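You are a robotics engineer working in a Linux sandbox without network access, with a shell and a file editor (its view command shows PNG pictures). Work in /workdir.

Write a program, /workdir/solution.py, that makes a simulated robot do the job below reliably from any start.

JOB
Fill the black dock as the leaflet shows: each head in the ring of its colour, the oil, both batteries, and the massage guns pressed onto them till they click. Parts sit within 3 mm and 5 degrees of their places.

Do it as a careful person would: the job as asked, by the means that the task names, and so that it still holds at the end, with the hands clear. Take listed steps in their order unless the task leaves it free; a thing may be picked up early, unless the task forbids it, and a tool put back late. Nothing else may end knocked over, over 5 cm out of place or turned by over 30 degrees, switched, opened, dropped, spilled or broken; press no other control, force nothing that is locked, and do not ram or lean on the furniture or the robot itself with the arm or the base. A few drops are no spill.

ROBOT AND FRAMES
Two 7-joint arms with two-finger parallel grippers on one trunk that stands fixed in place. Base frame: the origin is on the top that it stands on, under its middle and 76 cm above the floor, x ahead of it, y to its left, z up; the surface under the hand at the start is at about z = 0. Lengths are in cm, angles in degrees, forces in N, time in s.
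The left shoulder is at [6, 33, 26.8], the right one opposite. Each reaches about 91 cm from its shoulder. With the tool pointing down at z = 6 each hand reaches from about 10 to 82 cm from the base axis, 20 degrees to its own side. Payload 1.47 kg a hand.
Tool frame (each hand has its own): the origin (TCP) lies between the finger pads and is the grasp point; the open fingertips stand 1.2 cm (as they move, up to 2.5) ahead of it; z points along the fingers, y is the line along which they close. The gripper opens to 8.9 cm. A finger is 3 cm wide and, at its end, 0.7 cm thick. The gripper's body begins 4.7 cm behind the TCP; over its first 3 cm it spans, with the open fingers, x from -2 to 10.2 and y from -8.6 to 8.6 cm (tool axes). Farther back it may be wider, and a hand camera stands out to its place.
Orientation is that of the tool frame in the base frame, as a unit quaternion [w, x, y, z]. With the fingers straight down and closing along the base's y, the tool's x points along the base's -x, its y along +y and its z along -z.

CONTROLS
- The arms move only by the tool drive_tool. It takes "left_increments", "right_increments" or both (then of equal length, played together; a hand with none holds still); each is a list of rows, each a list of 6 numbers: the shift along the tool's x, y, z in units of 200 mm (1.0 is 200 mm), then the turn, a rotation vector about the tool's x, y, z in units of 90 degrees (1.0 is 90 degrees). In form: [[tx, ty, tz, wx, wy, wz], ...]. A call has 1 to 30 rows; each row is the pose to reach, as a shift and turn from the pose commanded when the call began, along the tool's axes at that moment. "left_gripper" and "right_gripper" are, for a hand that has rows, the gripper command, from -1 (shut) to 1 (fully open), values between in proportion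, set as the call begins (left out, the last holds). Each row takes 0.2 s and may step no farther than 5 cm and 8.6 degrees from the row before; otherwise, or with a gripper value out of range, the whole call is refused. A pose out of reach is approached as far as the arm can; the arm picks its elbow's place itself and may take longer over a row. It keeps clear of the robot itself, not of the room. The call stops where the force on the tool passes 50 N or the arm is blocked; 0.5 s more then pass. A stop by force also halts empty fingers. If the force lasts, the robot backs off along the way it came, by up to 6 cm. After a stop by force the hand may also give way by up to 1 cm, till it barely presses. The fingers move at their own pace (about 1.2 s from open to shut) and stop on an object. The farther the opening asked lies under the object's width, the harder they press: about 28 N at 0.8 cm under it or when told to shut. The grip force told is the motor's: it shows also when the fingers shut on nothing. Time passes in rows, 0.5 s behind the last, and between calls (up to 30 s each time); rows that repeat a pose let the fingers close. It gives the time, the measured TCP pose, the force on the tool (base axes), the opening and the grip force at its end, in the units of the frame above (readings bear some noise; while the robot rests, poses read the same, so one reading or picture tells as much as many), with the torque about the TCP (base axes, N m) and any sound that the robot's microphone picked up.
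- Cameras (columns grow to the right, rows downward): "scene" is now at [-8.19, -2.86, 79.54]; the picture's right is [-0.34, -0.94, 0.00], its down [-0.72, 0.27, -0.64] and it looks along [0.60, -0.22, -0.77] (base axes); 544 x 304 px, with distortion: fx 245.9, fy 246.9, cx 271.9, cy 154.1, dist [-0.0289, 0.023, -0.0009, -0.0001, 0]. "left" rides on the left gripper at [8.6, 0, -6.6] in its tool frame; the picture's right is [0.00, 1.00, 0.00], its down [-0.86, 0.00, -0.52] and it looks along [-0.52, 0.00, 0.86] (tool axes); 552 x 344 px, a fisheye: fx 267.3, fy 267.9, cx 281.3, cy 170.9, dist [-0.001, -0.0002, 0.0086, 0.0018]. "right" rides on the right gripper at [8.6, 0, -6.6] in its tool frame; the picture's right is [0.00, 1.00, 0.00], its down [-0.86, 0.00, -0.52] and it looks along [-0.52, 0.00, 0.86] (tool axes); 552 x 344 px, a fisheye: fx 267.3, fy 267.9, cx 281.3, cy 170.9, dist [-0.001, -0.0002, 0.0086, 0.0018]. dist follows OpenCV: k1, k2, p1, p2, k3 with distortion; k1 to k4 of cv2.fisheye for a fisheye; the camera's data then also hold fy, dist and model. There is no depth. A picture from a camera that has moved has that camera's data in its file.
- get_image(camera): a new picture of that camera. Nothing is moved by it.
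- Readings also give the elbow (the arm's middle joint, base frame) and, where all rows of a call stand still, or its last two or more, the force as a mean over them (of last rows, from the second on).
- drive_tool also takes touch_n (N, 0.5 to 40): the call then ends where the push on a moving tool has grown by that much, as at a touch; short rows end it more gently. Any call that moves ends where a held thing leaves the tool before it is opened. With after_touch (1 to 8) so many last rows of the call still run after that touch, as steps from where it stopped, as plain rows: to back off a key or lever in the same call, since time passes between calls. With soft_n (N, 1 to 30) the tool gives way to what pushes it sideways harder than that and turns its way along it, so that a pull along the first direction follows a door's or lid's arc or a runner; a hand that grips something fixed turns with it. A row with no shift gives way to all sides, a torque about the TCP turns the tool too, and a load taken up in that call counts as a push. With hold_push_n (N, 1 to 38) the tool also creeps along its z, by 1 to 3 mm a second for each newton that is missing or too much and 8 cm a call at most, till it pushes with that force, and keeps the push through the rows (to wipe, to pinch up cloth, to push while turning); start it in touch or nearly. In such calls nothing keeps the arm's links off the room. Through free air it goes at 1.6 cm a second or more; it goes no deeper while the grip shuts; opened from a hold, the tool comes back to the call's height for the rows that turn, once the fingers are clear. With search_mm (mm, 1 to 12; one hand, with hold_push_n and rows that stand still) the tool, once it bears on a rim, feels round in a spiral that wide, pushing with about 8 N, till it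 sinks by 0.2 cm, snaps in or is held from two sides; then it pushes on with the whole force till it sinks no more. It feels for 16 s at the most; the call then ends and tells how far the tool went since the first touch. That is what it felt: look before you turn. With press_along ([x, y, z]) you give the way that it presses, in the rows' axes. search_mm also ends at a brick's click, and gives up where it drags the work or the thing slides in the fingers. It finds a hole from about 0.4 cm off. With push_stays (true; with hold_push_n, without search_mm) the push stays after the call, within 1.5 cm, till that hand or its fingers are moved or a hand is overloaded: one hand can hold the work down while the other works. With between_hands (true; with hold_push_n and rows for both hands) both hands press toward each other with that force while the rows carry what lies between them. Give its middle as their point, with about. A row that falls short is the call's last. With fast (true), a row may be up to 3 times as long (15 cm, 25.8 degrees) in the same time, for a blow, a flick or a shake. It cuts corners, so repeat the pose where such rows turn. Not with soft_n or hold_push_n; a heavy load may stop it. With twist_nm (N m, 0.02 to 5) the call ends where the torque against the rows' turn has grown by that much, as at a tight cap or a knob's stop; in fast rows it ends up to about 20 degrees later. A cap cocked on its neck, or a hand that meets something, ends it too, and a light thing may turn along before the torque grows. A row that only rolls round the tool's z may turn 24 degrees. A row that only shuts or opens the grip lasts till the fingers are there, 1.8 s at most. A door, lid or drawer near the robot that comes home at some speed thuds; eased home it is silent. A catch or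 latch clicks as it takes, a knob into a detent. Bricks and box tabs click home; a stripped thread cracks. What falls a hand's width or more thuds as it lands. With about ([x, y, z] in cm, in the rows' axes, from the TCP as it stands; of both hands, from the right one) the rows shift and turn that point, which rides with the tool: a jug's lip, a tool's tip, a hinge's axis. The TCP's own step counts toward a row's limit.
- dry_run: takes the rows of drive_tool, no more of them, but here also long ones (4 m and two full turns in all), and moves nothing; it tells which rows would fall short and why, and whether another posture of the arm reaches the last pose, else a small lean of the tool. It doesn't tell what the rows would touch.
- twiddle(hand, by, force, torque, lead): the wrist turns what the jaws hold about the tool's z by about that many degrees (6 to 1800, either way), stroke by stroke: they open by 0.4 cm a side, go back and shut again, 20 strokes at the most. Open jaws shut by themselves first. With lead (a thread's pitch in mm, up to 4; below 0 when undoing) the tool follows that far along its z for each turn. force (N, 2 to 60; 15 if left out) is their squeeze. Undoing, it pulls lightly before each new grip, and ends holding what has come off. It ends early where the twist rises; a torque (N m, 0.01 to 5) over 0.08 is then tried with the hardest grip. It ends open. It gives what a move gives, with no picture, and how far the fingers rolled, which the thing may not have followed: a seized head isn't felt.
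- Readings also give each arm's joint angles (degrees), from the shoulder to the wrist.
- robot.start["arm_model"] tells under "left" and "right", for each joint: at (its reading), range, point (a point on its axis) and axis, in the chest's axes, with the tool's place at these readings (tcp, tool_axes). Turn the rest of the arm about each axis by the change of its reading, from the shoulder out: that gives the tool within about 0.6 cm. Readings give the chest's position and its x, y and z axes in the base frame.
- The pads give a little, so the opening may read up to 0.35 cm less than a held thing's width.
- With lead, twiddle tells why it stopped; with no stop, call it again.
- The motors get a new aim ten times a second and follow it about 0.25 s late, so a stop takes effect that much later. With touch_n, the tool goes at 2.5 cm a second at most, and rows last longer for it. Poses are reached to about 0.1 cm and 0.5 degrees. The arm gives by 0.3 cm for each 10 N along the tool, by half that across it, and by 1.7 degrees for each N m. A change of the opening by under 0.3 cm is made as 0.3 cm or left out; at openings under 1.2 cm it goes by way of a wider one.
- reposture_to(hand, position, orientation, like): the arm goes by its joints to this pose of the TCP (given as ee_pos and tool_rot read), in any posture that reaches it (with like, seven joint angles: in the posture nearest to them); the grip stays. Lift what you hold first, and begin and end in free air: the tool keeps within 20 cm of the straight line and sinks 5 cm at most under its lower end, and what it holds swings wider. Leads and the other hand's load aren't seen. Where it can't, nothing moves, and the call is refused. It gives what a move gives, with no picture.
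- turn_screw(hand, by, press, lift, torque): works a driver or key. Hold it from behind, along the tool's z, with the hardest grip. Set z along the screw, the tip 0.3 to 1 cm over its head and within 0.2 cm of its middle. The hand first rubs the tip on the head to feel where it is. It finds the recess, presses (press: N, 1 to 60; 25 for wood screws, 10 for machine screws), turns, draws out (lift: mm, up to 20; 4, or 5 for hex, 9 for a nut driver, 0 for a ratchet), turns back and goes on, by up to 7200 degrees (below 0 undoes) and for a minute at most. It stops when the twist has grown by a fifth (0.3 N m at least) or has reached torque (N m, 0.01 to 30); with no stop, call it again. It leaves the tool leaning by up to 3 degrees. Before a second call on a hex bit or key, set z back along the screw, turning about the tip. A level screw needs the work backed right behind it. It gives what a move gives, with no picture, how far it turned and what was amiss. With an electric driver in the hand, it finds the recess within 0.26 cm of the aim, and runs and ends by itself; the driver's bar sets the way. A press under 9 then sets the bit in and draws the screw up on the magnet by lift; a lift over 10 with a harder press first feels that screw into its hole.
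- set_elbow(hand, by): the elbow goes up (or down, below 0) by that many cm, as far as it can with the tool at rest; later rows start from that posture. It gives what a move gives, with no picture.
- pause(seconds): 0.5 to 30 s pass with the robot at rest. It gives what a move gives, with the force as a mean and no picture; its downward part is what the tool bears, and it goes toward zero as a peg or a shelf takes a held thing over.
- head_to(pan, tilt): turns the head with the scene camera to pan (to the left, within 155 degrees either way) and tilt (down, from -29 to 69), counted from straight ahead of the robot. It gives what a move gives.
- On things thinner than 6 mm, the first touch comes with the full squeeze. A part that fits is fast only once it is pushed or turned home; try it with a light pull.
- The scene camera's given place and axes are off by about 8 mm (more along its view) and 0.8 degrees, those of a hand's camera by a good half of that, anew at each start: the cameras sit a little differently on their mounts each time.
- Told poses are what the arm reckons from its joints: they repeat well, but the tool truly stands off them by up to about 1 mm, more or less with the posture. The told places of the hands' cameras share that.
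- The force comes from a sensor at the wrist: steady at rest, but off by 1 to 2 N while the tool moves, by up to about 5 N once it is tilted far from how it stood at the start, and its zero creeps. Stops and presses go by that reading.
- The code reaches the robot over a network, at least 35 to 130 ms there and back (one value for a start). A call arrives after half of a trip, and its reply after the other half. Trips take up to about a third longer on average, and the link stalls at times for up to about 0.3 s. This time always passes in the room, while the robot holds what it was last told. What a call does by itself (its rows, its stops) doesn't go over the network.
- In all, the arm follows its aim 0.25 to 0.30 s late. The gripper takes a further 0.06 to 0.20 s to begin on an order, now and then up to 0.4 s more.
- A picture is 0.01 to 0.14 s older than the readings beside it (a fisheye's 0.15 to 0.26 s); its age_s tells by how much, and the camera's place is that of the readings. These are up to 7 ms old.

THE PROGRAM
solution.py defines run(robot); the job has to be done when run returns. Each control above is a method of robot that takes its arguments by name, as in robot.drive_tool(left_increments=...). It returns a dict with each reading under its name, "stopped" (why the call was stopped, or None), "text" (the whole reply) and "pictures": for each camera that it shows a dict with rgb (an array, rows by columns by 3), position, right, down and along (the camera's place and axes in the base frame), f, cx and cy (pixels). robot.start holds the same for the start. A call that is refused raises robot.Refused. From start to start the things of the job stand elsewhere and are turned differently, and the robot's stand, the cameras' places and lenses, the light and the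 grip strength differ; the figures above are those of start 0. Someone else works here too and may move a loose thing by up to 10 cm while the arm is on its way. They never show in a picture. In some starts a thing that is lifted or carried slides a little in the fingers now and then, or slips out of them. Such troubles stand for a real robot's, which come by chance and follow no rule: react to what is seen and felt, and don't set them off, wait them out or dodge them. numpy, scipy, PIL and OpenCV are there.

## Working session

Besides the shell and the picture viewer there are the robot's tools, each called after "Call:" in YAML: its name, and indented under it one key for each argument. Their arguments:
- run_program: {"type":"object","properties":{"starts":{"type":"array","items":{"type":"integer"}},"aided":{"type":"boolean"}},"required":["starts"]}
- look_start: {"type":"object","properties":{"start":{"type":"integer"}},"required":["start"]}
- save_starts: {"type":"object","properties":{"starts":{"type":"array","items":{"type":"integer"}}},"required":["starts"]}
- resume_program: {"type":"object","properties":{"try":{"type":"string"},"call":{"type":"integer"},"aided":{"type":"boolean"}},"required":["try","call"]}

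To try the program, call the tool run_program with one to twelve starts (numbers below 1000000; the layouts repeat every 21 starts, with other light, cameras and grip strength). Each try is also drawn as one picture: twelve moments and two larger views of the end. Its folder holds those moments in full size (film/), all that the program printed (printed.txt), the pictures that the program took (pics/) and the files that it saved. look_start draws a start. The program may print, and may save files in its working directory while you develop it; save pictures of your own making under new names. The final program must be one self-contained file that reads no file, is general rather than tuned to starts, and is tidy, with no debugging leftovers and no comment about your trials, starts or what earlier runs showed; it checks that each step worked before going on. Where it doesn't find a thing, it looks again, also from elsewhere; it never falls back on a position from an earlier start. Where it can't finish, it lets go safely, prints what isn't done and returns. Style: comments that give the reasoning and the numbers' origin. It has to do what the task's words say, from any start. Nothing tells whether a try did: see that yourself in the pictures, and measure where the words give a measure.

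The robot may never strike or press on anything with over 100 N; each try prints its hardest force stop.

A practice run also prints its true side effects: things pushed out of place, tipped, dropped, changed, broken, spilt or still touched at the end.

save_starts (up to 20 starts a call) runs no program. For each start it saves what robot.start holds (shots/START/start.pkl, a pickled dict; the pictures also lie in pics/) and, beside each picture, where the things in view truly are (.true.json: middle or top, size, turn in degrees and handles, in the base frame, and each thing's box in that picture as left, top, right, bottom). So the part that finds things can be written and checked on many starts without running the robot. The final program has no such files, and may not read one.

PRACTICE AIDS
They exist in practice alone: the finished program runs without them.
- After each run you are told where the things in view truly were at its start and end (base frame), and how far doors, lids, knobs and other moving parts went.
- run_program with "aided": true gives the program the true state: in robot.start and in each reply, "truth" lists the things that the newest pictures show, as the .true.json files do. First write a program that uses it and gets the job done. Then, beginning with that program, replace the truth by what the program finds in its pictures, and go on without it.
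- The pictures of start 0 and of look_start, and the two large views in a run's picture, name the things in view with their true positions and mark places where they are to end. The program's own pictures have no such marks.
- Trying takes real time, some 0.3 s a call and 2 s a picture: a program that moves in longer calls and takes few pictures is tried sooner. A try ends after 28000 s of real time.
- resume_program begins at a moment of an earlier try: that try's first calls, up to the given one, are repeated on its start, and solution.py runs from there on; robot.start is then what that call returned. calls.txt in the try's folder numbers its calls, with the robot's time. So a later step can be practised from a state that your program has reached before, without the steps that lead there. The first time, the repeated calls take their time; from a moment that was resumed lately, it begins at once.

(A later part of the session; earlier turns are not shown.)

```bash
cd /workdir; cat src/e_world.py src/f_plan.py
```

```text
# ---------------------------------------------------------------------------------------------
# What is where.
# ---------------------------------------------------------------------------------------------

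FURNISHINGS = ('dock', 'leaflet', 'tray')
CELL = 2                # the table is mapped in squares of this size
CELLS = np.stack(np.meshgrid(np.arange(14, 71, CELL), np.arange(-96, 61, CELL), 0.0), -1)[:, :, 0]
CLUTTER_HEIGHT = 17     # the tallest other thing on the table is a storage box of 16 cm


def as_it_rests(thing, rise=1e-3):
    return tumbled(thing) if thing.tilt > 0.5 else sliding(thing, rise)


def misfit(part, place):
    """How far a part is from a place, in cm at its middle and in degrees; like turns are alike."""
    relative, period = inverse(place) @ part.pose, part.shape.period
    twist = abs(wrap(heading(relative[:3, 0]), period)) if period else 0
    return np.linalg.norm(part.centre - apply(place, part.shape.centre)), max(part.tilt, twist)


class World:
    def __init__(self):
        # In the order of the search: the oil's white cap would pass for the cushion, and a
        # battery's teal for a gun's band. Trays show best once what stands in them is known.
        self.everything = [Thing(kind, np.eye(4)) for kind in (
            'dock', 'leaflet', 'oil', 'battery', 'battery', 'gun', 'gun', 'ball', 'flat', 'bullet',
            'fork', 'wedge', 'cushion', 'tray', 'tray')]
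        self.dock, self.leaflet = self.everything[:2]
        self.things = []                    # those whose place is known
        self.hunches = []                   # spots where a lost thing may have been seen
        self.cluttered = np.zeros((0, 3))   # the cells that other things take up

    @property
    def lost(self):
        return [thing for thing in self.everything if thing not in self.things]

    @property
    def loose_parts(self):
        return [thing for thing in self.things
                if thing.kind not in FURNISHINGS and thing not in self.dock.riders]

    @property
    def clutter(self):
        """Points of all else that is in the way, but for where a known thing has come to be."""
        cells = self.cluttered
        if len(cells):
            cells = cells[self.footprints.query(cells)[0] > 6]
        # A leaflet that has not been made out may be any of them.
        heights = np.where((cells[:, :1] > TABLE[0][0]) & (self.leaflet in self.lost),
                           self.leaflet.shape.height, CLUTTER_HEIGHT)
        return np.vstack([cells + Z * heights * share for share in np.linspace(0.05, 1, 11)])

    @property
    def footprints(self):
        return cKDTree(np.vstack([thing.points[::4] * (1, 1, 0) for thing in self.things] + [np.zeros(3)]))

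    def place(self, index):
        return self.dock.pose @ PLACES[index][1]

    def occupant(self, index):
        return next((part for part in self.dock.riders if part.kind == PLACES[index][0]
                     and misfit(part, self.place(index))[0] < 2), None)

    def add(self, thing, docked=False):
        self.things = self.things + [thing] + thing.riders
        if docked:
            self.dock.riders = self.dock.riders + [thing]
            # A gun hides its battery, but could not sit at that height without it.
            for battery in self.lost:
                if battery.kind == 'battery' and thing.kind == 'gun' and not self.battery_under(thing):
                    battery.pose = shifted(thing.pose, -Z * BATTERY_SHOULDER)
                    self.add(battery, docked)

    def battery_under(self, gun):
        return next((part for part in self.dock.riders if part.kind == 'battery'
                     and gap(part.pose, gun.pose)[0] < BATTERY_SHOULDER + 1), None)

    def seated(self, part, witnesses=2):
        """Is it in a place of its own, within the job's 0.3 cm and 5 degrees and the error of seeing?

        A single view is unsure along its line of sight, and only tells a part that sits on a rim.
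        """
        most_shift, most_angle = (0.4, 5) if witnesses > 1 else (1, 10)
        misfits = [misfit(part, self.dock.pose @ place) for kind, place in PLACES if kind == part.kind]
        return self.dock in self.things and any(shift < most_shift and angle < most_angle
                                                for shift, angle in misfits)

    def lose(self, thing):
        self.things = [other for other in self.things if other is not thing and other not in thing.riders]
        self.dock.riders = [rider for rider in self.dock.riders if rider is not thing]

    def possible(self, thing):
        """Does the thing keep out of the table and of the others?"""
        points = apply(thing.pose, thing.shape.marks[0])
        if thing.kind in FURNISHINGS:
            return abs(thing.pose[2, 3]) < 1.5 and np.mean(floor_under(points, self.things) > 0) < 0.05
        return points[:, 2].min() > -0.5 and all(
            np.mean(other.distance(points) < -0.1) < 0.1
            for other in self.things if other.kind not in FURNISHINGS)

    def ground(self):
        """Sets standing things exactly on what they stand on, which pins them in a single view."""
        for thing in sorted(self.things, key=lambda thing: thing.kind not in FURNISHINGS):
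            sink = -thing.pose[2, 3]
            if thing.kind not in FURNISHINGS:
                sink += floor_under(thing.pose[None, :3, 3], self.things)[0]
            if thing.kind in FURNISHINGS or (thing.tilt < 0.5 and abs(sink) < 0.6):
                thing.move_to(shifted(thing.pose, Z * sink))

    def trials(self, thing, rests, views, unexplained):
        """Fits the thing at its likeliest poses. Yields those that can be, with their scores."""
        shape, part = thing.shape, thing.kind not in FURNISHINGS
        poses = np.vstack([guesses(shape, rest, unexplained, self.things * part) for rest in rests])
        if part and rests[0] is shape.rests[0] and self.dock in self.things:
            poses = np.vstack([poses, [self.place(index) for index in range(len(PLACES))]])
        # What a standing thing stands on may not be known yet, so it may rise by a tray's floor.
        starts = [polish(as_it_rests(Thing(thing.kind, start), 0.4), unexplained)
                  for start in likeliest(shape, poses, unexplained, 12, 0.12)]
        for start in likeliest(shape, np.reshape(starts, (-1, 4, 4)), unexplained, 5, 0.3):
            thing.move_to(start)
            scene = self.things + thing.riders
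            fit([as_it_rests(thing, 0.4)], views, scene, (10, 6, 4, 3, 2))
            score, witnesses = judge(thing, views, scene)
            if witnesses >= min(2, len(views)) and self.possible(thing):
                yield score, thing.pose

    def search(self, views, target, things):
        """Looks for lost things in views of a target. Far from it, the proof must be stronger."""
        off_parts = [view.without(view.blockers + self.things, ('slate', 'tray')) for view in views]
        for thing in things:
            if thing in self.things:
                continue
            unexplained = off_parts
            if thing.kind in FURNISHINGS:
                unexplained = [view.without(self.things) for view in off_parts]
            last_seen, score, best = thing.pose, 0, None
            for rests in (thing.shape.rests[:1], thing.shape.rests[1:]):
                if rests and score < CERTAIN + 0.1:
                    score, best = max([(score, best), *self.trials(thing, rests, views, unexplained)],
                                      key=lambda trial: trial[0])
            if score > LIKELY:
                thing.move_to(best)
                if score > CERTAIN or np.linalg.norm((thing.centre - target)[:2]) < 18:
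                    thing.false_alarms += np.linalg.norm(thing.centre - apply(last_seen, thing.shape.centre)) < 0.5
                    self.add(thing, self.seated(thing))
                    off_parts = [view.without([thing] + thing.riders, ('slate', 'tray')) for view in off_parts]
                    continue
                self.hunches.append(thing.centre)
            thing.move_to(last_seen)
        self.ground()

    def check(self, views, target):
        """Fits anew what stands round a target, and tells whether all of it is still there."""
        known = len(self.things)
        hidden = [self.battery_under(part) for part in self.dock.riders if part.kind == 'gun']
        for thing in self.things:
            if (thing not in self.things or thing in hidden + [self.leaflet]
                    or np.linalg.norm((thing.centre - target)[:2]) > 18):
                continue
            before, docked = thing.pose, thing in self.dock.riders
            if docked:
                belief = Belief(thing, (0.1, 0.1, 0.1), (0.3, 0.3, 3))
            else:
                leeway = 0.3 if thing.tilt > 0.5 else 1e-3
                belief = Belief(thing, (0.5, 0.5, leeway), (12 * leeway, 12 * leeway, 5))
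            fit([belief], views, self.things)
            score, witnesses = judge(thing, views, self.things)
            wrong = score < LIKELY or (docked and not self.seated(thing, witnesses))
            if docked or wrong or not witnesses:
                thing.move_to(before)
            # One view no longer counts against a thing that has been doubted twice for nothing.
            if wrong and witnesses > (thing.false_alarms > 1):
                self.lose(thing)
        return len(self.things) == known

    def map_clutter(self, views):
        """Takes all of the table for cluttered that is neither seen bare nor by a known thing."""
        cells = CELLS.reshape(-1, 3)
        bare, seen = np.zeros((2, len(cells)))
        for view in views:
            labels = view.without(view.blockers + self.things).labels_at(cells)
            bare += labels == LABELS.index('wood')
            seen += labels > 0
        cluttered = (bare <= 0.5 * seen) & (self.footprints.query(cells)[0] > 3)
        # Specks are shadows or glare.
        cluttered = cv2.morphologyEx(cluttered.reshape(CELLS.shape[:2]).astype(np.uint8),
                                     cv2.MORPH_OPEN, np.ones((3, 3), np.uint8))
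        self.cluttered = CELLS[cluttered > 0]


# ---------------------------------------------------------------------------------------------
# Planning: how to hold a part so that it can be both taken and put down.
# ---------------------------------------------------------------------------------------------

# Where the pads may meet a part: the height on it, the direction in which they close (0: along
# its y, 90: along its x, None: any) and its width there. The lower grip on a gun, by its handle,
# serves to stand up one that lies.
CONTACTS = {'cushion': [(4.8, None, 3.4)], 'wedge': [(5.8, 90, 4.2)], 'fork': [(5.7, 90, 4.35)],
            'bullet': [(3.9, None, 2.4)], 'flat': [(4.4, None, 3.8)], 'ball': [(4.8, None, 4.15)],
            'oil': [(6.3, None, 3.4)], 'battery': [(4.4, 0, 4.0), (4.4, 90, 3.4)],
            'gun': [(BARREL_HEIGHT, 90, 5.0), (3.4, 0, 3.9)]}
# Where that point lies on the pads: how far from the fingertips, how far off their middle line,
# and the cost of it. A deep grip leaves a part room to slide; only a pad's corner can reach a
# small part that lies flat.
PAD_SPOTS = [(2.6, 0, 0), (1.9, 0, 10), (1.2, 0, 30), (0.7, 0, 80),
             (0.8, 0.8, 120), (0.8, -0.8, 120), (0.45, 1, 170), (0.45, -1, 170)]
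SLACK = 1.4         # the fingers open this much wider than the part
STANDOFF = 7.0      # the empty hand comes and goes along its fingers, from this far back
LIFT = 4.0          # a held part rises clear of holes and pegs, which are 2 cm deep
MOST_LEAN = 62      # a hand that leans farther comes too near the table
# A lying gun is taken from above and so goes onto its battery with the hand level.
DOCK_LEANS = {'standing': 47, 'lying': 100}
EASY = 140          # a plan that costs more has a shallow grip, a narrow gap or a steep lean


@functools.lru_cache(None)
def grips(kind):
    """Ways to hold a part: cost, the tool's pose in the part's frame, the width held."""
    return [(cost, pose(Z * height) @ turn(Z, yaw) @ turn(Y, lean) @ DOWN
             @ pose((aside, 0, depth - fingertip(width))), width)
            for height, closing, width in CONTACTS[kind]
            for yaw in (range(0, 360, 15) if closing is None else (closing, closing + 180))
            for lean in range(-135, 136, 15) for depth, aside, cost in PAD_SPOTS]


def lean_of(tool):
    return angle_between(tool[:3, 2], -Z)


class Station:
    """The hand at a part where it takes it or puts it down, with its ways there and back."""

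    def __init__(self, part, where, hold, width, taking):
        self.part, self.where, self.hold, self.width, self.taking = part, where, hold, width, taking
        self.tool = where @ inverse(hold)
        self.opening = min(width + SLACK, FULL_OPENING)

    @property
    def empty_way(self):
        return [self.tool @ pose(-Z * back) for back in np.linspace(0, STANDOFF, 6)]

    @property
    def loaded_way(self):
        return [shifted(self.tool, Z * up) for up in np.linspace(0, LIFT, 3)]

    @property
    def load(self):
        return apply(self.hold, self.part.shape.skin[0])

    def clearance(self, room):
        """The least gap on these ways between things and the hand, or the part that is put down."""
        part = Thing(self.part.kind, self.where)
        sweeps = [(p, gripper_points(self.opening)) for p in self.empty_way]
        sweeps += [(p, gripper_points(self.width)) for p in self.loaded_way]
        if not self.taking:     # all but the part's foot, which goes into a hole
            points = part.points
            sweeps.append((np.eye(4), points[points[:, 2] > points[:, 2].min() + 2.9]))
        least = np.inf
        for p, points in sweeps:
            if len(points) and least > 0:
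                least = min(least, room.clearance(apply(p, points)))
        hand = apply(self.tool, gripper_points(self.opening))
        return least if least > 0 and part.distance(hand).min() > 0.25 else 0

    def crowding(self, room):
        """A cost for narrow gaps. It is endless for one within the error of seeing."""
        clearance = self.clearance(room.others)
        return 60 * max(1 - clearance, 0) if clearance > 0.12 else np.inf

    def route(self, arm, room, start=None):
        """The way here, and the pose and posture in which the hand leaves; or None."""
        if self.taking:
            onward = self.empty_way[::-1] + self.loaded_way
            route = arm.route(onward, room.whole, self.opening, None, start)
        else:
            onward = self.loaded_way[::-1] + self.empty_way
            route = arm.route(onward, room.others, self.width, self.load, start)
        return route and (route[0], (onward[-1], route[1]))


Rooms = collections.namedtuple('Rooms', 'whole others')     # with and without the part at hand
# Poses for a part, each with a cost, and how far the hand may lean there.
Goals = collections.namedtuple('Goals', 'poses costs most_lean')


def cheapest(bounds, work_out, most_cost):
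    """Yields (cost, station) by rising cost, given a lower bound for each cost.

    work_out gives the true pair for an index. That takes time, so it is put off till it matters.
    """
    queue = [(bound, i, None) for i, bound in enumerate(bounds) if bound < most_cost]
    heapq.heapify(queue)
    while queue:
        cost, i, station = heapq.heappop(queue)
        if station:
            yield cost, station
        else:
            cost, station = work_out(i)
            if cost < most_cost:
                heapq.heappush(queue, (cost, i, station))


def goal_costs(arm, hold, goals):
    tools = np.reshape(goals.poses, (-1, 4, 4)) @ inverse(hold)
    return np.where(-tools[:, 2, 2] > np.cos(np.radians(goals.most_lean)),
                    goals.costs + arm.strain(tools), np.inf)


def put_stations(arm, part, hold, width, goals, room):
    costs = goal_costs(arm, hold, goals)

    def work_out(i):
        station = Station(part, goals.poses[i], hold, width, taking=False)
        return costs[i] + station.crowding(room), station

    return cheapest(costs, work_out, np.inf)


def way_to_put(arm, part, hold, width, goals, room, start=None):
    """The station at which to put a held part at one of the goals, and the way there."""
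    for _, station in itertools.islice(put_stations(arm, part, hold, width, goals, room), 12):
        route = station.route(arm, room, start)
        if route:
            return station, route[0]
    return None


def way_to_take(arm, part, goals, room, failed, most_cost):
    """The station at which to take a part so that it can be put at one of the goals, and the way.

    failed: tool poses at which taking has gone wrong.
    """
    options = []
    for cost, grip, width in grips(part.kind):
        tool = part.pose @ grip
        if (lean_of(tool) < MOST_LEAN and abs(tool[2, 1]) < 0.45
                and not any(np.less(gap(tool, bad), (0.5, 10)).all() for bad in failed)):
            options.append((cost + arm.strain(tool)[0], inverse(grip), width))

    def work_out(i):
        cost, hold, width = options[i]
        station = Station(part, part.pose, hold, width, taking=True)
        cost += station.crowding(room)
        if cost < most_cost:
            cost += next(put_stations(arm, part, hold, width, goals, room), [np.inf])[0]
        return cost, station

    bounds = [cost + goal_costs(arm, hold, goals).min(initial=np.inf) for cost, hold, _ in options]
    for _, station in itertools.islice(cheapest(bounds, work_out, most_cost), 60):
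        route = station.route(arm, room)
        if route and way_to_put(arm, part, station.hold, station.width, goals, room, route[1]):
            return station, route[0]
    return None


def turns_of(where, period):
    """A pose, and its turns about the upright by which the part is as well placed."""
    return [pose(where[:3, 3]) @ turn(Z, yaw) @ pose(axes=where[:3, :3])
            for yaw in range(0, 360, period or 15)]


def free_spots(part, rests, dock, room, wanted):
    """Goals on the bare table, with room round them and the dock near, but off the wanted parts.

    They lie within easy reach of the right arm, as only that one gets to all of the dock.
    """
    shape, shoulder = part.shape, SHOULDERS['right']
    cells = CELLS[::2, ::2].reshape(-1, 3)
    reach = np.linalg.norm((cells - shoulder)[:, :2], axis=1)
    cells = cells[(reach > 38) & (reach < 60) & (cells[:, 0] > 30) & (cells[:, 1] < 16)]
    space = np.min([room.others.tree.query(cells + Z * height)[0] for height in (1, 8, 15)], axis=0)
    to_part, to_dock, *to_wanted = (np.linalg.norm((cells - thing.centre)[:, :2], axis=1)
                                    for thing in [part, dock] + wanted)
    # The spot where the part is now has been found wanting.
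    cost = (np.interp(to_part, (4, 8, 108), (60, 0, 50)) + to_dock / 2 + 6 * np.maximum(11 - space, 0)
            + sum(15 * np.maximum(19 - distance, 0) for distance in to_wanted))
    poses, costs = [], []
    for rest, i in itertools.product(rests, [i for i in np.argsort(cost) if space[i] > 4][:8]):
        foot = apply(rest, shape.centre) * (1, 1, 0) + Z * apply(rest, shape.corners)[:, 2].min()
        for spot in turns_of(pose(cells[i]), 30):
            goal = spot @ pose(-foot) @ rest
            # A part that lies is stood up most easily if it lies across the arm's direction.
            if abs(goal[:2, 2] @ unit((cells[i] - shoulder)[:2])) < 0.5:
                poses.append(goal)
                costs.append(cost[i])
    return Goals(poses, costs, MOST_LEAN)
```

```bash
cd /workdir; cat src/g_job.py; cat tools/wrap.py
```

```text
# ---------------------------------------------------------------------------------------------
# The job. Each step is chosen afresh from what is known to be where, so that after any upset
# (a thing moved, a part slipped) the robot only has to look again and carry on.
# ---------------------------------------------------------------------------------------------

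CAMERA = np.array([8.6, 0, -6.6])   # a hand's camera in the tool frame
CAMERA_PITCH = 31.1                 # it looks this far inward from the fingers' direction
OVER_ALL_PARTS = 19                 # a gun in the dock reaches up to 17.4 cm
# Views from high up, as target and pitch: they need no knowledge of what stands on the table.
OVERVIEWS = {'dock': [((56, -25, 0), 5), ((56, -5, 0), 0), ((54, -45, 0), 5)],
             'leaflet': [((32, -12, 5), 40), ((34, -25, 5), 32), ((36, 0, 5), 30)]}
# Three close views cover some 36 cm of the table; these spots cover it all, the middle first.
SEARCH_SPOTS = [(60, -50, 3), (60, 4, 3), (58, -23, 3), (58, -76, 3), (58, 30, 3),
                (40, -48, 3), (40, 16, 3), (42, -16, 3), (36, -76, 3)]
PATIENCE = 30                       # steps spent on one place before it is given up
TOUCH = 4                           # N; twice the error of the force's reading in motion
HARDEST_PRESS = 45                  # N; no push fit needs more, and the arm stops at 50


def viewpoint(target, distance, bearing, pitch, yaw):
    """The tool pose whose camera looks at a target from that bearing, so far off straight down."""
    return (pose(target) @ turn(Z, bearing) @ turn(Y, pitch) @ pose(Z * distance)
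            @ turn(Z, yaw - bearing) @ turn(Y, CAMERA_PITCH) @ DOWN @ pose(-CAMERA))


class Job:
    def __init__(self, robot):
        readings = dict(robot.start)
        self.right, self.left = Arm(robot, 'right', readings), Arm(robot, 'left', readings)
        self.arm = self.right               # the one at work; the other waits at its home
        self.upsets = (Setback, robot.Refused)
        self.world = World()
        self.views = []                     # all that were taken in searching
        self.missing = []                   # what a whole search has not turned up
        self.clicked = set()                # the places whose guns were heard to click
        self.steps = collections.Counter()  # spent on each place
        self.misses = 0                     # how often the load has failed to go down or to show
        self.was_lying = False              # whether the load lay when it was taken
        self.set_down = set()               # the parts that have been put somewhere before
        self.failed = []                    # tool poses at which taking has gone wrong
        self.upset_before = False
        self.inspected = False

    # Getting about

    def other(self, arm):
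        return self.left if arm is self.right else self.right

    def use(self, arm):
        if arm is not self.arm:
            self.go_home()
            self.arm = arm
        if not arm.calibrated:
            self.calibrate()

    def rooms(self, arm, part=None, without=None):
        points = np.vstack([self.world.clutter, self.other(arm).bulk_at_home])
        things = [thing for thing in self.world.things if thing is not without]
        return Rooms(Room(things, points), Room([thing for thing in things if thing is not part], points))

    def go_to_any(self, goals, lowest=0):
        """Goes to the first of the goals at which hand and load are clear and over that height."""
        arm, room = self.arm, self.rooms(self.arm).whole
        arm.raise_elbow()
        load = apply(arm.hold, arm.load.shape.skin[0]) if arm.load else np.zeros((0, 3))
        for goal in itertools.compress(goals, np.isfinite(arm.strain(goals))):
            points = apply(goal, np.vstack([gripper_points(arm.opening), load]))
            if points[:, 2].min() > lowest and room.clearance(points) > 1.5:
                route = arm.route([goal], room, arm.opening, load)
                if route:
                    arm.go(route[0])
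                    return True
        return False

    def go_home(self):
        with contextlib.suppress(*self.upsets):
            self.go_to_any([self.arm.home])
        self.arm.unfold()

    def recover(self):
        """Backs away from whatever the hand is at, and notes whether it still has its load."""
        arm = self.arm
        arm.call('pause', seconds=1.5)      # emptied fingers take that long to shut
        if arm.load and arm.opening < arm.width - 1:
            arm.load.pose, arm.load = arm.tool @ arm.hold, None
        if arm.tool[2, 3] < OVER_ALL_PARTS + LIFT:
            away = Z * LIFT if arm.load else -arm.tool[:3, 2] * STANDOFF
            arm.drive(glide(arm.tool, shifted(arm.tool, away)))
        if not arm.load:
            arm.set_fingers(FULL_OPENING)
        if self.upset_before:               # the arm may have got into a bad posture
            self.go_home()

    # Looking

    def look(self):
        """A picture, once the arm has come to rest. Measures how a load sits in the fingers."""
        arm = self.arm
        arm.call('pause', seconds=0.5)
        view = View(arm.call('get_image', camera=arm.side)['pictures'][arm.side], arm)
        if arm.load:
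            if arm.opening < arm.width - 1:
                raise Setback(f'the {arm.load.kind} has slipped out')
            if not measure_hold(view, self.world.things):
                self.misses += 1
        return view

    def views_of(self, target):
        """Pictures of a spot from both sides and from above; later ones from other directions."""
        outward = heading(target - SHOULDERS[self.arm.side])
        twist = (0, 20, -20)[len(self.views) // 20 % 3]
        views = []
        for side, pitch in ((-80, 27), (0, 8), (80, 27)):
            # Turning the hand along calibrates best. Far out it must point outward instead, and
            # farther still it must keep to the near side.
            if self.go_to_any([viewpoint(target, distance, outward + twist + side * round_by, pitch,
                                         outward + 180 + side * along)
                               for round_by, along in ((1, 1), (1, 0.5), (1, 0), (1.6, 0))
                               for distance in (28, 31, 35, 40)], OVER_ALL_PARTS):
                views.append(self.look())
        self.views += views
        return views

    def glance(self, target):
        """Checks by one picture that all is as believed round a target. Tells whether it is."""
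        return self.world.check([self.look()], target)

    def get_bearings(self):
        """Finds the dock, and the leaflet that the arms have to keep clear of."""
        world = self.world
        for thing in (world.dock, world.leaflet):
            for target, pitch in OVERVIEWS[thing.kind]:
                if thing in world.lost and self.go_to_any([viewpoint(target, 44, 0, pitch, 180)]):
                    self.views.append(self.look())
                    world.search(self.views[-1:], target, [thing])
        if world.dock in world.lost:
            raise Setback('the dock is not to be seen')

    def calibrate(self):
        """Finds from views of the dock how the camera truly sits on the hand."""
        arm, world, dock = self.arm, self.world, self.world.dock
        if dock in world.lost:
            self.get_bearings()
        # The first camera has to place the dock as well; the second finds it placed.
        leeway = 2 if arm is self.right else 0.05
        views = self.views_of(dock.centre)
        calibrate_roughly(arm, views, dock, leeway)
        fit([Belief(dock, (leeway, leeway, 1e-3), (1e-3, 1e-3, 7 * leeway))], views, world.things,
            (6, 4, 3, 2), arm)
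        scores = [judge(dock, [view], world.things)[0] for view in views]
        arm.calibrated = min(scores, default=0) > LIKELY
        if not arm.calibrated:
            arm.mount = np.eye(4)
            world.lose(dock)
            self.go_home()
            self.arm = self.right
            raise Setback('the views of the dock disagree')

    @property
    def lost(self):
        return [thing for thing in self.world.lost if thing not in (self.arm.load, self.world.leaflet)]

    def survey(self):
        """Seeks what is lost: where it was last seen or may have been glimpsed, then all over."""
        world, visited = self.world, []
        spots = [thing.centre for thing in self.lost] + SEARCH_SPOTS
        while spots and self.lost:
            spot = np.array([*(world.hunches or spots).pop(0)[:2], 3])
            if on_table(spot[None])[0] and all(np.linalg.norm(spot - seen) > 8 for seen in visited):
                visited.append(spot)
                if not self.arm.load:
                    self.use(self.left if spot[1] > 25 else self.right)
                views = self.views_of(spot)
                # The search comes first, as a thing that is not known may hide one that is.
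                if views:
                    world.search(views, spot, self.lost + [world.leaflet])
                    if not world.check(views, spot):
                        world.search(views, spot, self.lost)
        self.missing, world.hunches = self.lost, []
        if not len(world.cluttered):
            world.map_clutter(self.views)

    def inspect(self):
        """Measures all parts in the dock. Those that sit wrong are taken up again."""
        self.use(self.right)
        self.world.check(self.views_of(self.world.dock.centre), self.world.dock.centre)
        self.inspected = True

    # Handling

    @property
    def undone(self):
        return [index for index, (kind, _) in enumerate(PLACES)
                if not self.world.occupant(index) or (kind == 'gun' and index not in self.clicked)]

    @property
    def open_places(self):
        """Those still to be worked on. A gun needs its battery, which comes two places earlier."""
        undone = self.undone
        return [index for index in undone if self.steps[index] < PATIENCE
                and not (PLACES[index][0] == 'gun' and index - 2 in undone)]

    @property
    def task(self):
        return next(iter(self.open_places), None)

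    @property
    def wanted(self):
        """The kind of part that the task needs."""
        return next((PLACES[index][0] for index in self.open_places), None)

    def goals(self, arm, part, how, room):
        if how == 'dock':
            poses = [goal for index in self.open_places
                     if PLACES[index][0] == part.kind and not self.world.occupant(index)
                     for goal in turns_of(self.world.place(index), part.shape.period)]
            return Goals(poses, [0] * len(poses), DOCK_LEANS['lying' if self.was_lying else 'standing'])
        if how == 'stand':
            rests = [np.eye(4)]
        elif how == 'lay':
            rests = [rest @ turn(Z, roll) for rest in part.shape.rests if abs(rest[2, 2]) < 0.5
                     for roll in range(0, 360, part.shape.period or 45)]
        else:
            rests = [pose(axes=(DOWN @ arm.hold)[:3, :3])]
        wanted = [other for other in self.world.loose_parts if other.kind == self.wanted != part.kind]
        return free_spots(part, rests, self.world.dock, room, wanted)

    def ways(self, part):
        """What might be done with a part, the best first.

        A part that cannot go straight to its place is stood on the table to be gripped anew. So
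        is one that has missed it twice: it may have rolled between the pads, which does not show.
        If it cannot even be stood up, it is laid down the way in which that is easiest next time.
        """
        return ['dock'] * (part.kind == self.wanted and self.misses < 2) + ['stand'] + ['lay'] * self.was_lying

    def plan_for(self, part, most_cost, without=None):
        """The arm, station and way by which to take a part, if need be as though another were gone."""
        self.was_lying = bool(part.tilt > 20)
        for how, arm in itertools.product(self.ways(part), (self.right, self.left)):
            if how == 'dock' or most_cost > EASY or part not in self.set_down:
                room = self.rooms(arm, part, without)
                plan = way_to_take(arm, part, self.goals(arm, part, how, room), room, self.failed, most_cost)
                if plan:
                    return arm, *plan
        return None

    def fetch(self, kind):
        """Takes a part of that kind, or first the neighbour that hems it in. Easy ways go first."""
        loose, self.misses = self.world.loose_parts, 0
        # Of two like parts a lying one goes first, while it still has the choice of places.
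        parts = sorted((part for part in loose if part.kind == kind),
                       key=lambda part: abs(part.centre[1] - SHOULDERS['right'][1]) - 10 * part.tilt)
        gaps = {other: parts[0].distance(other.points).min() for other in loose if other is not parts[0]}
        neighbours = sorted((other for other in gaps if gaps[other] < 8), key=gaps.get)
        in_the_way = (other for other in neighbours if self.plan_for(parts[0], EASY, without=other))
        for candidates, most_cost in ((parts[:1], EASY), (in_the_way, EASY), (parts + neighbours, np.inf)):
            for part in candidates:
                plan = self.plan_for(part, most_cost)
                if plan:
                    return self.take(*plan[1:]) if plan[0] is self.arm else self.use(plan[0])
        self.failed = []
        self.world.lose(parts[0])
        raise Setback(f'no way to take the {kind}')

    def take(self, station, path):
        arm, part, world = self.arm, station.part, self.world
        arm.go(path, station.opening)
        if not self.glance(part.centre) or gap(part.pose, station.where)[0] > 0.35:
            return
        station = Station(part, part.pose, station.hold, station.width, taking=True)
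        world.lose(part)
        self.failed.append(station.tool)
        arm.move(station.empty_way[-1])
        if arm.feel(station.tool, 1.5 * TOUCH) > 0.4:
            raise Setback(f'the fingers met something short of the {part.kind}')
        arm.set_fingers(0)
        if abs(arm.opening - station.width) > 0.6:
            arm.set_fingers(station.opening)
            raise Setback(f'the fingers missed the {part.kind}')
        self.failed.pop()
        arm.load, arm.hold, arm.width = part, station.hold, arm.opening
        arm.go(glide(arm.tool, station.loaded_way[-1], step=0.5))
        self.look()

    def put(self):
        """Takes the load to the best goal that it can get to; at worst it is left as it hangs."""
        arm, part, world = self.arm, self.arm.load, self.world
        room = self.rooms(arm)
        for how in self.ways(part) + ['leave']:
            plan = way_to_put(arm, part, arm.hold, arm.width, self.goals(arm, part, how, room), room)
            if plan:
                break
        else:
            raise Setback(f'no way to put down the {part.kind}')
        station, path = plan
        in_dock = inverse(world.dock.pose) @ station.where
        arm.go(path)
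        if self.glance(station.where[:3, 3]) and how in self.ways(part) + ['leave']:
            where = world.dock.pose @ in_dock if how == 'dock' else station.where
            shift, turned = gap(where @ inverse(arm.hold), station.tool)
            if shift < 0.6 and turned < 5:      # otherwise the plan no longer holds
                self.lower(Station(part, where, arm.hold, arm.width, taking=False), how == 'dock')

    def lower(self, station, docking):
        """Lowers the load till it bears, lets go and looks at it."""
        arm, part, world = self.arm, station.part, self.world
        arm.move(station.loaded_way[-1])
        # Slow rows keep the touch light. On a hole's rim a part stops 1.7 cm or more short.
        arm.feel(shifted(station.tool, -0.3 * Z), TOUCH, step=0.15)
        if docking and arm.tool[2, 3] - station.tool[2, 3] > 0.8:
            arm.feel_for_hole(1.5 * TOUCH)
            if arm.tool[2, 3] - station.tool[2, 3] > 0.8:
                self.misses += 1
                raise Setback(f'the {part.kind} did not go down')
        arm.set_fingers(station.opening)
        arm.load, part.pose = None, station.where
        world.add(part, docking)
        self.set_down.add(part)
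        self.inspected = False
        arm.move(arm.tool @ pose(-Z * STANDOFF))
        self.glance(part.centre)

    def press(self, index):
        """Presses a gun home with the shut fingertips; in a grip it would slide first."""
        arm, world = self.arm, self.world

        def over_gun(height, yaw):
            return world.place(index) @ pose(Z * (SHAPES['gun'].height + fingertip(0) + height)) @ turn(Z, yaw) @ DOWN

        arm.set_fingers(0)
        # At 0 and 180 degrees the fingertips' long side lies across the barrel.
        yaw = next((yaw for yaw in (0, 180, 30, 210, -30, 150) if self.go_to_any([over_gun(4, yaw)])), None)
        if yaw is None:
            self.use(self.other(arm))
            raise Setback('no way to press a gun')
        if not self.glance(world.occupant(index).centre):
            return
        arm.move(over_gun(4, yaw))
        unloaded = arm.reading('wrist_force')
        if abs(arm.feel(over_gun(-0.6, yaw), TOUCH, step=0.2) - 0.6) > 0.8:
            world.lose(world.occupant(index))
            raise Setback('a gun is not at its height')
        line = arm.tool[:3, 3]
        for _ in range(20):
            force = arm.reading('wrist_force') - unloaded
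            if index in self.clicked or force[2] > HARDEST_PRESS - 2:
                break
            # A step of 0.3 cm adds 4 to 10 N. Across the tool the arm gives 0.015 cm for each N;
            # it bends aside under the push, which would drag the dock if it were not undone.
            step = line - arm.tool[:3, 3] + 0.015 * force
            step[2] = -0.03 * min(10, HARDEST_PRESS - force[2])
            if arm.drive([shifted(arm.tool, step)] * 3).get('heard') == 'snap':
                self.clicked.add(index)
        arm.drive(glide(arm.tool, shifted(arm.tool, Z * 5), step=0.5))
        arm.set_fingers(FULL_OPENING)

    def let_go(self):
        """The last resort with a load: it is lowered where it hangs till it bears."""
        arm = self.arm
        if arm.load:
            arm.feel(shifted(arm.tool, -arm.tool[2, 3] * Z), TOUCH)
            arm.set_fingers(FULL_OPENING)
            arm.load = None

    def step(self):
        """Does the next thing that needs doing. Tells whether there was any."""
        task, world = self.task, self.world
        self.steps[task] += 1
        self.arm.raise_elbow()
        if not self.arm.calibrated:
            self.calibrate()
        elif any(thing not in self.missing for thing in self.lost):
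            self.survey()
        elif task is not None and world.dock in self.lost:
            self.steps[task] += PATIENCE // 3
            self.missing = []
        elif self.arm.load:
            self.put()
        elif task is None:
            if self.inspected:
                return False
            self.inspect()
        elif world.occupant(task):
            self.press(task)
        elif any(part.kind == self.wanted for part in world.loose_parts):
            self.fetch(self.wanted)
        else:
            self.steps[task] += PATIENCE // 3
            self.missing = []
        return True

    def work(self):
        self.left.unfold()
        self.right.unfold()
        while self.steps[None] < PATIENCE:
            try:
                if not self.step():
                    break
                self.upset_before = False
            except self.upsets as upset:
                print(f'Looking again: {upset}')
                with contextlib.suppress(*self.upsets):
                    self.recover()
                self.upset_before = True
        with contextlib.suppress(*self.upsets):
            self.let_go()
        self.go_home()


def run(robot):
    job = Job(robot)
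    job.work()
    undone = [PLACES[index][0] for index in job.undone]
    print('Not done: ' + ', '.join(undone) if undone else 'The dock is filled and both guns have clicked.')


# ======================= development only =======================
import sys, pickle, time, traceback
np.set_printoptions(precision=2, suppress=True, linewidth=200)
NAME={'massage gun dock':'dock','massage oil bottle':'oil','gun battery':'battery','massage gun':'gun','massage gun dock leaflet':'leaflet'}
def kind_of(n): return NAME.get(n) or ('tray' if n.endswith('parts tray') else n.split()[0] if n.endswith('massage head') else None)
DEV=dict(n=0,calls=0,job=None,t0=time.time(),truth=[])
def log(*a):
    j=DEV['job']; print('[c%d t%.0f r%.0f]'%(DEV['calls'],j.arm.readings['time'] if j else 0,time.time()-DEV['t0']),*a)
def terr(t,p=None):
    p=t.pose if p is None else p
    c=[u for u in DEV['truth'] if kind_of(u['name'])==t.kind]
    if not c: return ''
    ce=apply(p,t.shape.centre); u=min(c,key=lambda u:np.linalg.norm(np.array(u['centre'])-ce))
    return 'err%s y%.0f t%.0f/%s'%((ce-u['centre']).round(2),wrap(heading(p[:3,0])-u['yaw'],t.shape.period or 1e-9),angle_between(p[:3,2],Z),u.get('tilt'))
_call=Arm.call
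def call(self,control,**kw):
    if DEV['calls']>800: raise SystemError('dev cutoff')
    DEV['calls']+=1; q0=self.joints; r=_call(self,control,**kw)
    if control=='get_image': DEV['pic']=r['pictures'][self.side]; DEV['truth']=r.get('truth') or []
    if control=='set_elbow': log('   elbow',q0.round(),self.joints.round())
    if kw.get('search_mm'): log('   SEARCH',r['text'][:420].replace('\n',' '))
    if r.get('stopped') or r.get('heard'): log('  ',control,'STOP',r.get('stopped'),'HEARD',r.get('heard'),'F',self.reading('wrist_force'),'w',self.opening,self.tool[:3,3])
    return r
Arm.call=call
_View=View.__init__
def vinit(self,picture,arm):
    _View(self,picture,arm); DEV['n']+=1; self.n=DEV['n']; w=DEV['job'].world
    pickle.dump(dict(pic=picture,truth=DEV['truth'],side=arm.side,tool=arm.tool,opening=arm.opening,joints=arm.joints,mount=arm.mount,load=arm.load.kind if arm.load else None,hold=arm.hold,
        things=[(t.kind,t.pose,t in w.dock.riders) for t in w.things],cluttered=w.cluttered,calls=DEV['calls']),open('p_%03d.pkl'%self.n,'wb'))
View.__init__=vinit
_judge=judge
def judge(thing,views,scene):
    s=_judge(thing,views,scene); f=sys._getframe(1).f_code.co_name
    if f=='check': DEV['chk'].append((thing,s,thing.pose))
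    elif f!='trials': DEV.setdefault('j',[]).append('%.2f'%s[0])
    else: thing.best=max(getattr(thing,'best',0),s[0])
    return s
_check=World.check
def check(self,views,target):
    DEV['chk']=[]; before={t:t.pose for t in self.things}; ok=_check(self,views,target)
    log(' check',[v.n for v in views],' | '.join('%s%s %.2f/%d d%.2f a%.1f %s'%('LOST ' if t not in self.things else '',t.kind,*s,np.linalg.norm(apply(p,t.shape.centre)-apply(before[t],t.shape.centre)),gap(p,before[t])[1],terr(t,p) if np.linalg.norm((t.centre-target)[:2])<1 or t.kind=='dock' or t not in self.things or len(views)>1 else '') for t,s,p in DEV['chk'] if s[1])); return ok
World.check=check
_search=World.search
def search(self,views,target,things):
    before=list(self.things)
    things=[t for t in things if t not in self.things]
    for t in things: t.best=0
    _search(self,views,target,things)
    log(' search',[v.n for v in views],np.round(target),'not:',' '.join('%s %.2f'%(t.kind,t.best) for t in things if t not in self.things),'hunches',np.round(self.hunches).tolist())
    for t in self.things:
        if t not in before and t in things: print('      found %s %.2f'%(t.kind,t.best),t.centre,'yaw %.0f tilt %.0f'%(heading(t.pose[:3,0]),t.tilt),terr(t),'RIDER' if t in self.dock.riders else '')
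World.search=search
_mh=measure_hold
def measure_hold(view,scene):
    h=view.arm.hold; DEV['j']=[]; ok=_mh(view,scene); a=view.arm; c=a.load.shape.centre
    log(' hold',view.n,a.load.kind,DEV['j'],'d',apply(a.hold,c)-apply(h,c),'rot',np.degrees(spin(a.hold@inverse(h))).round(1),'w%.2f'%a.opening,terr(a.load)); return ok
_feel=Arm.feel
def feel(self,goal,force,**kw):
    r=_feel(self,goal,force,**kw); log(' feel left %.2f'%r,'F',self.reading('wrist_force'),'off',self.tool[:3,3]-goal[:3,3]); return r
Arm.feel=feel
def desc(t): return '%s y%.0f l%.0f'%(t[:3,3].round(1),yaw_and_lean(t)[0],lean_of(t))
def traced(name):
    f=getattr(Job,name)
    def g(self,*a,**k):
        x=''
        if name in('take','lower'): x='%s %s c%.2f'%(a[0].part.kind,desc(a[0].tool),a[0].clearance(self.rooms(self.arm,a[0].part).others))+(' SPOT' if name=='lower' and not a[1] else '')+' q%s'%self.arm.joints.round()
        if name in('fetch','press'): x=a[0]
        DEV['j']=[]; log(name,self.arm.side[0],x); r=f(self,*a,**k)
        if name=='calibrate': log(' mount',self.arm.mount[:3,3],np.degrees(spin(self.arm.mount)),DEV['j'],terr(self.world.dock))
        return r
    setattr(Job,name,g)
for n_ in 'calibrate get_bearings survey inspect fetch take put lower press recover go_home'.split(): traced(n_)
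_drive=Arm.drive
def drive(self,path,opening=None,**o):
    r=_drive(self,path,opening,**o)
    if sys._getframe(1).f_code.co_name=='press': log('   press F',self.reading('wrist_force'),self.tool[:3,3])
    return r
Arm.drive=drive
_init=Job.__init__
def init(self,robot): _init(self,robot); DEV['job']=self
Job.__init__=init
_run=run
def run(robot):
    out=sys.stdout; sys.stdout=open('log.txt','w',buffering=1); DEV.update(n=0,calls=0,t0=time.time())
    try: _run(robot)
    except Exception: traceback.print_exc(file=sys.stdout)
    log('end'); sys.stdout.close(); sys.stdout=out
    L=open('log.txt').read().splitlines(); print('\n'.join([l[:130] for l in L if l.startswith('Looking')][:3]+L[-2:]))
```

```bash
cd /workdir; ls runs | tail -20; cat tools/dev.py; cat tools/lg.sh; grep -n "hold .* gun\|lower\|take\|Looking\|STOP" runs/019_start3/log.txt | tail -40 | cut -c1-220
```

```text
015_start8
016_start0
016_start14
016_start16
016_start2
016_start5
016_start9
017_start13
017_start14
017_start16
017_start2
017_start3
017_start6
018_start3
019_start13
019_start22
019_start25
019_start28
019_start3
019_start41
import pickle,sys,glob,time,os
for f in sorted(glob.glob('/workdir/src/[a-z]_*.py')): exec(compile(open(f).read(),f,'exec'))
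np.set_printoptions(precision=2,suppress=True,linewidth=200)
NAME={'massage gun dock':'dock','massage oil bottle':'oil','gun battery':'battery','massage gun':'gun','massage gun dock leaflet':'leaflet'}
def kind_of(n): return NAME.get(n) or ('tray' if n.endswith('parts tray') else n.split()[0] if n.endswith('massage head') else None)
class FakeArm:
    def __init__(s,side): s.side=side; s.mount=np.eye(4); s.load=None; s.tints=np.zeros((len(TINTS)-1,)*2)
def load(f,arms):
    d=pickle.load(open(f,'rb')); a=arms[d['side']]; a.tool=d['tool']; a.opening=d['opening']
    a.load=Thing(d['load'],d['tool']@d['hold']) if d.get('load') else None; a.hold=d.get('hold')
    v=View(d['pic'],a); v.d=d; v.name=os.path.basename(f); return v
def true_things(views):
    T={}
    for v in views:
        for t in v.d['truth']:
            k=kind_of(t['name'])
            if k:
                c=SHAPES[k].centre*[1,1,0]+[0,0,t['size'][2]/2]
                th=Thing(k,pose(t['centre'])@turn(Z,t['yaw'])@pose(-c)); th.t=t; T[k,tuple(t['centre'])]=th
    return list(T.values())
def overlay(v,things,s=2,scene=None):
    im=cv2.resize(np.clip(v.rgb[:,:,::-1]*170,0,255).astype(np.uint8),None,fx=s,fy=s,interpolation=cv2.INTER_CUBIC)
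    for t in things:
        P=v.outline(t,scene or things)[0]
        for u in (v.project(P)+.5)*s-.5: cv2.circle(im,tuple(np.round(u).astype(int)),0 if s<3 else 1,(255,0,255),-1)
    return im
PAL=np.array([(255,0,255),(90,140,170),(0,0,0),(70,70,70),(160,160,160),(255,255,255),(0,0,255),(0,128,255),(0,255,255),(0,200,0),(180,180,0),(255,60,0),(200,0,140)],np.uint8)
def tile(ims,cols,out='/workdir/v/a.png'):
    h=max(i.shape[0] for i in ims); w=max(i.shape[1] for i in ims); rows=(len(ims)+cols-1)//cols
    M=np.zeros((rows*h,cols*w,3),np.uint8)
    for k,i in enumerate(ims): M[k//cols*h:k//cols*h+i.shape[0],k%cols*w:k%cols*w+i.shape[1]]=i
    cv2.imwrite(out,M)
def showm(a): return '%s %s'%(a.mount[:3,3],np.degrees(spin(a.mount)))
def crop(v,t,scene,s=5,n=330):
    im=overlay(v,[t],s,scene); c=((v.project(t.centre)+.5)*s).astype(int); im=cv2.copyMakeBorder(im,n,n,n,n,0)
    c=np.clip(c,0,np.array(v.labels.shape[::-1])*s)
    return im[c[1]+n//2:c[1]+n//2+n,c[0]+n//2:c[0]+n//2+n]
TALLY={}
def loadn(run,n):
    """A saved view with its own fake arm, and the things believed at that time."""
    d=glob.glob('/workdir/runs/%s*'%run)[0]; f=d+'/p_%03d.pkl'%n; side=pickle.load(open(f,'rb'))['side']
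    a=FakeArm(side); a.tints=TALLY.setdefault((run,side),a.tints); v=load(f,{side:a}); a.mount=v.d['mount']; v.things=[Thing(k,p) for k,p,_ in v.d['things']]; v.n=n
    return v
def label(im,s): cv2.putText(im,str(s),(6,22),0,.7,(0,255,255),2); return im
sed -e 's/drive_tool STOP stopped in row \([0-9]*\).*HEARD/stop r\1/' -e 's/ t[0-9]* r[0-9]*\]/]/' "$1" | grep -v "stop r.* None" | grep -v "\] \(put\|fetch\|recover\) " | cut -c1-${2:-260}
260:[c390 t869 r962]  hold 88 gun ['0.70', '0.70', '0.71', '0.12', '0.71'] d [ 0. -0.  0.] rot [-0. -0. -0.] w4.92 err[0.17 0.03 0.04] y0 t0/0
262:[c390 t869 r962] lower r gun [ 46.5 -28.    8.3] y180 l0 c1.60 SPOT q[ -1.  -3.   8. 139.   0.  43.   6.]
263:[c392 t878 r972]    drive_tool STOP stopped in row 30 (right hand): the force on the tool changed by as much as was asked; the commanded pose now lies on the row's line, as far along as the tool got HEARD None F [-0.
267:[c396 t882 r977] take r gun [ 46.4 -28.    8.3] y180 l0 c1.60 q[ -0.  -6.   7. 137.   1.  49.   6.]
270:[c405 t897 r992]  hold 91 gun ['0.69', '0.69', '0.70', '0.69', '0.70'] d [-0. -0.  0.] rot [-0. -0.  0.] w4.96 err[ 0.12 -0.05  0.01] y-0 t0/1
272:[c409 t908 r1008]  hold 92 gun ['0.76', '0.68', '0.21', '0.23', '0.28'] d [-0. -0. -0.] rot [-0. -0. -0.] w4.96 err[-0.13 -0.02  0.  ] y-1 t0/0
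275:[c413 t920 r1023]  hold 93 gun ['0.71', '0.71', '0.71', '0.72', '0.71'] d [-0.  0.  0.] rot [-0. -0. -0.] w4.96 err[0.11 0.04 0.02] y-0 t0/0
277:[c413 t920 r1023] lower r gun [ 46.5 -28.    8.3] y180 l0 c1.60 SPOT q[ -0.  -3.   7. 139.   1.  44.   6.]
278:[c415 t928 r1032]    drive_tool STOP stopped in row 30 (right hand): the force on the tool changed by as much as was asked; the commanded pose now lies on the row's line, as far along as the tool got HEARD None F [-0
282:[c419 t932 r1037] take r gun [ 46.4 -28.2   8.3] y-180 l0 c1.60 q[  0.  -6.   7. 136.   1.  49.   6.]
285:[c428 t947 r1051]  hold 96 gun ['0.71', '0.71', '0.31', '0.71', '0.72'] d [-0. -0.  0.] rot [-0. -0. -0.] w4.96 err[ 0.08 -0.04  0.01] y0 t0/0
287:[c432 t958 r1064]  hold 97 gun ['0.70', '0.70', '0.18', '0.15', '0.28'] d [ 0. -0. -0.] rot [ 0. -0. -0.] w4.96 err[-0.13 -0.01  0.09] y-0 t0/0
290:[c436 t970 r1078]  hold 98 gun ['0.73', '0.73', '0.73', '0.74', '0.72'] d [ 0. -0. -0.] rot [0. 0. 0.] w4.96 err[0.1  0.02 0.05] y0 t0/0
292:[c436 t970 r1078] lower r gun [ 46.5 -28.    8.3] y180 l0 c1.60 SPOT q[  0.  -2.   7. 139.   0.  44.   7.]
293:[c438 t978 r1086]    drive_tool STOP stopped in row 29 (right hand): the force on the tool changed by as much as was asked; the commanded pose now lies on the row's line, as far along as the tool got HEARD None F [-0
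297:[c442 t982 r1092] take r gun [ 46.5 -28.    8.3] y180 l0 c1.60 q[  0.  -6.   7. 137.   1.  49.   6.]
300:[c451 t996 r1104]  hold 101 gun ['0.69', '0.69', '0.71', '0.69', '0.72'] d [-0. -0.  0.] rot [-0.  0.  0.] w4.96 err[ 0.07 -0.05 -0.01] y-1 t0/1
302:[c455 t1008 r1117]  hold 102 gun ['0.74', '0.16', '0.22', '0.68', '0.39'] d [-0. -0. -0.] rot [ 0. -0. -0.] w4.96 err[-0.11 -0.05 -0.05] y-1 t0/0
305:[c459 t1019 r1131]  hold 103 gun ['0.71', '0.70', '0.71', '0.71', '0.71'] d [0. 0. 0.] rot [ 0. -0. -0.] w4.96 err[ 0.06  0.   -0.02] y-1 t0/1
307:[c459 t1019 r1131] lower r gun [ 46.5 -28.    8.3] y180 l0 c1.60 SPOT q[  0.  -2.   6. 139.   0.  44.   6.]
308:[c461 t1028 r1141]    drive_tool STOP stopped in row 30 (right hand): the force on the tool changed by as much as was asked; the commanded pose now lies on the row's line, as far along as the tool got HEARD None F [ 
312:[c465 t1032 r1146] take r gun [ 46.5 -27.9   8.3] y180 l0 c1.60 q[  0.  -6.   6. 137.   1.  49.   6.]
315:[c474 t1046 r1161]  hold 106 gun ['0.72', '0.72', '0.72', '0.72', '0.15'] d [0. 0. 0.] rot [ 0. -0. -0.] w4.96 err[-0.02 -0.02 -0.07] y-0 t0/1
317:[c478 t1058 r1175]  hold 107 gun ['0.77', '0.76', '0.23', '0.65', '0.31'] d [ 0. -0.  0.] rot [-0. -0. -0.] w4.96 err[-0.04  0.02 -0.04] y-1 t0/1
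320:[c482 t1069 r1189]  hold 108 gun ['0.71', '0.71', '0.72', '0.71', '0.24'] d [-0.  0.  0.] rot [ 0. -0.  0.] w4.96 err[ 0.09 -0.01 -0.1 ] y-1 t0/0
322:[c482 t1069 r1189] lower r gun [ 46.5 -28.    8.3] y180 l0 c1.60 SPOT q[  1.  -3.   6. 139.   0.  43.   7.]
323:[c484 t1078 r1199]    drive_tool STOP stopped in row 29 (right hand): the force on the tool changed by as much as was asked; the commanded pose now lies on the row's line, as far along as the tool got HEARD None F [-
327:[c488 t1082 r1205] take r gun [ 46.5 -27.9   8.3] y180 l0 c1.60 q[  1.  -6.   6. 137.   1.  49.   6.]
330:[c497 t1096 r1219]  hold 111 gun ['0.69', '0.69', '0.61', '0.70', '0.07'] d [-0.  0.  0.] rot [ 0. -0.  0.] w4.96 err[-0.01  0.02 -0.06] y-1 t0/0
332:[c501 t1108 r1234]  hold 112 gun ['0.72', '0.72', '0.21', '0.17', '0.17'] d [ 0. -0.  0.] rot [0. 0. 0.] w4.96 err[-0.04  0.02 -0.05] y-0 t0/0
335:[c505 t1119 r1248]  hold 113 gun ['0.70', '0.70', '0.71', '0.64', '0.09'] d [0. 0. 0.] rot [-0.  0. -0.] w4.96 err[ 0.02 -0.06 -0.02] y-1 t0/0
337:[c505 t1119 r1249] lower r gun [ 46.5 -28.    8.3] y180 l0 c1.60 SPOT q[  1.  -3.   6. 139.   0.  44.   6.]
338:[c507 t1127 r1257]    drive_tool STOP stopped in row 30 (right hand): the force on the tool changed by as much as was asked; the commanded pose now lies on the row's line, as far along as the tool got HEARD None F [ 
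342:[c511 t1132 r1262] take r gun [ 46.6 -28.    8.3] y-0 l15 c1.60 q[  1.  -6.   6. 137.   1.  49.   7.]
345:[c521 t1154 r1281]  hold 116 gun ['0.81', '0.82', '0.26', '0.20', '0.24'] d [0.03 0.09 0.04] rot [0. 0. 0.] w4.96 err[0.03 0.07 0.05] y-0 t0/0
347:[c525 t1166 r1295]  hold 117 gun ['0.82', '0.21', '0.25', '0.44', '0.27'] d [-0.   -0.02  0.  ] rot [-0.  0.  0.] w4.96 err[ 0.02 -0.04  0.06] y0 t0/0
349:[c525 t1166 r1295] lower r gun [ 56.1 -29.7  14.6] y-179 l15 c1.40 q[ 16.  21. -14.  96.   6.  79.  -2.]
350:[c527 t1175 r1305]    drive_tool STOP stopped in row 29 (right hand): the force on the tool changed by as much as was asked; the commanded pose now lies on the row's line, as far along as the tool got HEARD None F [-
355:[c537 t1194 r1323]    drive_tool STOP stopped in row 23 (right hand): the force on the tool changed by as much as was asked; the commanded pose now lies on the row's line, as far along as the tool got HEARD None F [-
361:[c542 t1200 r1333]    drive_tool STOP None HEARD snap F [-2.8 -0.3 20.6] w 0.0 [ 56.27 -29.75  19.83]
```

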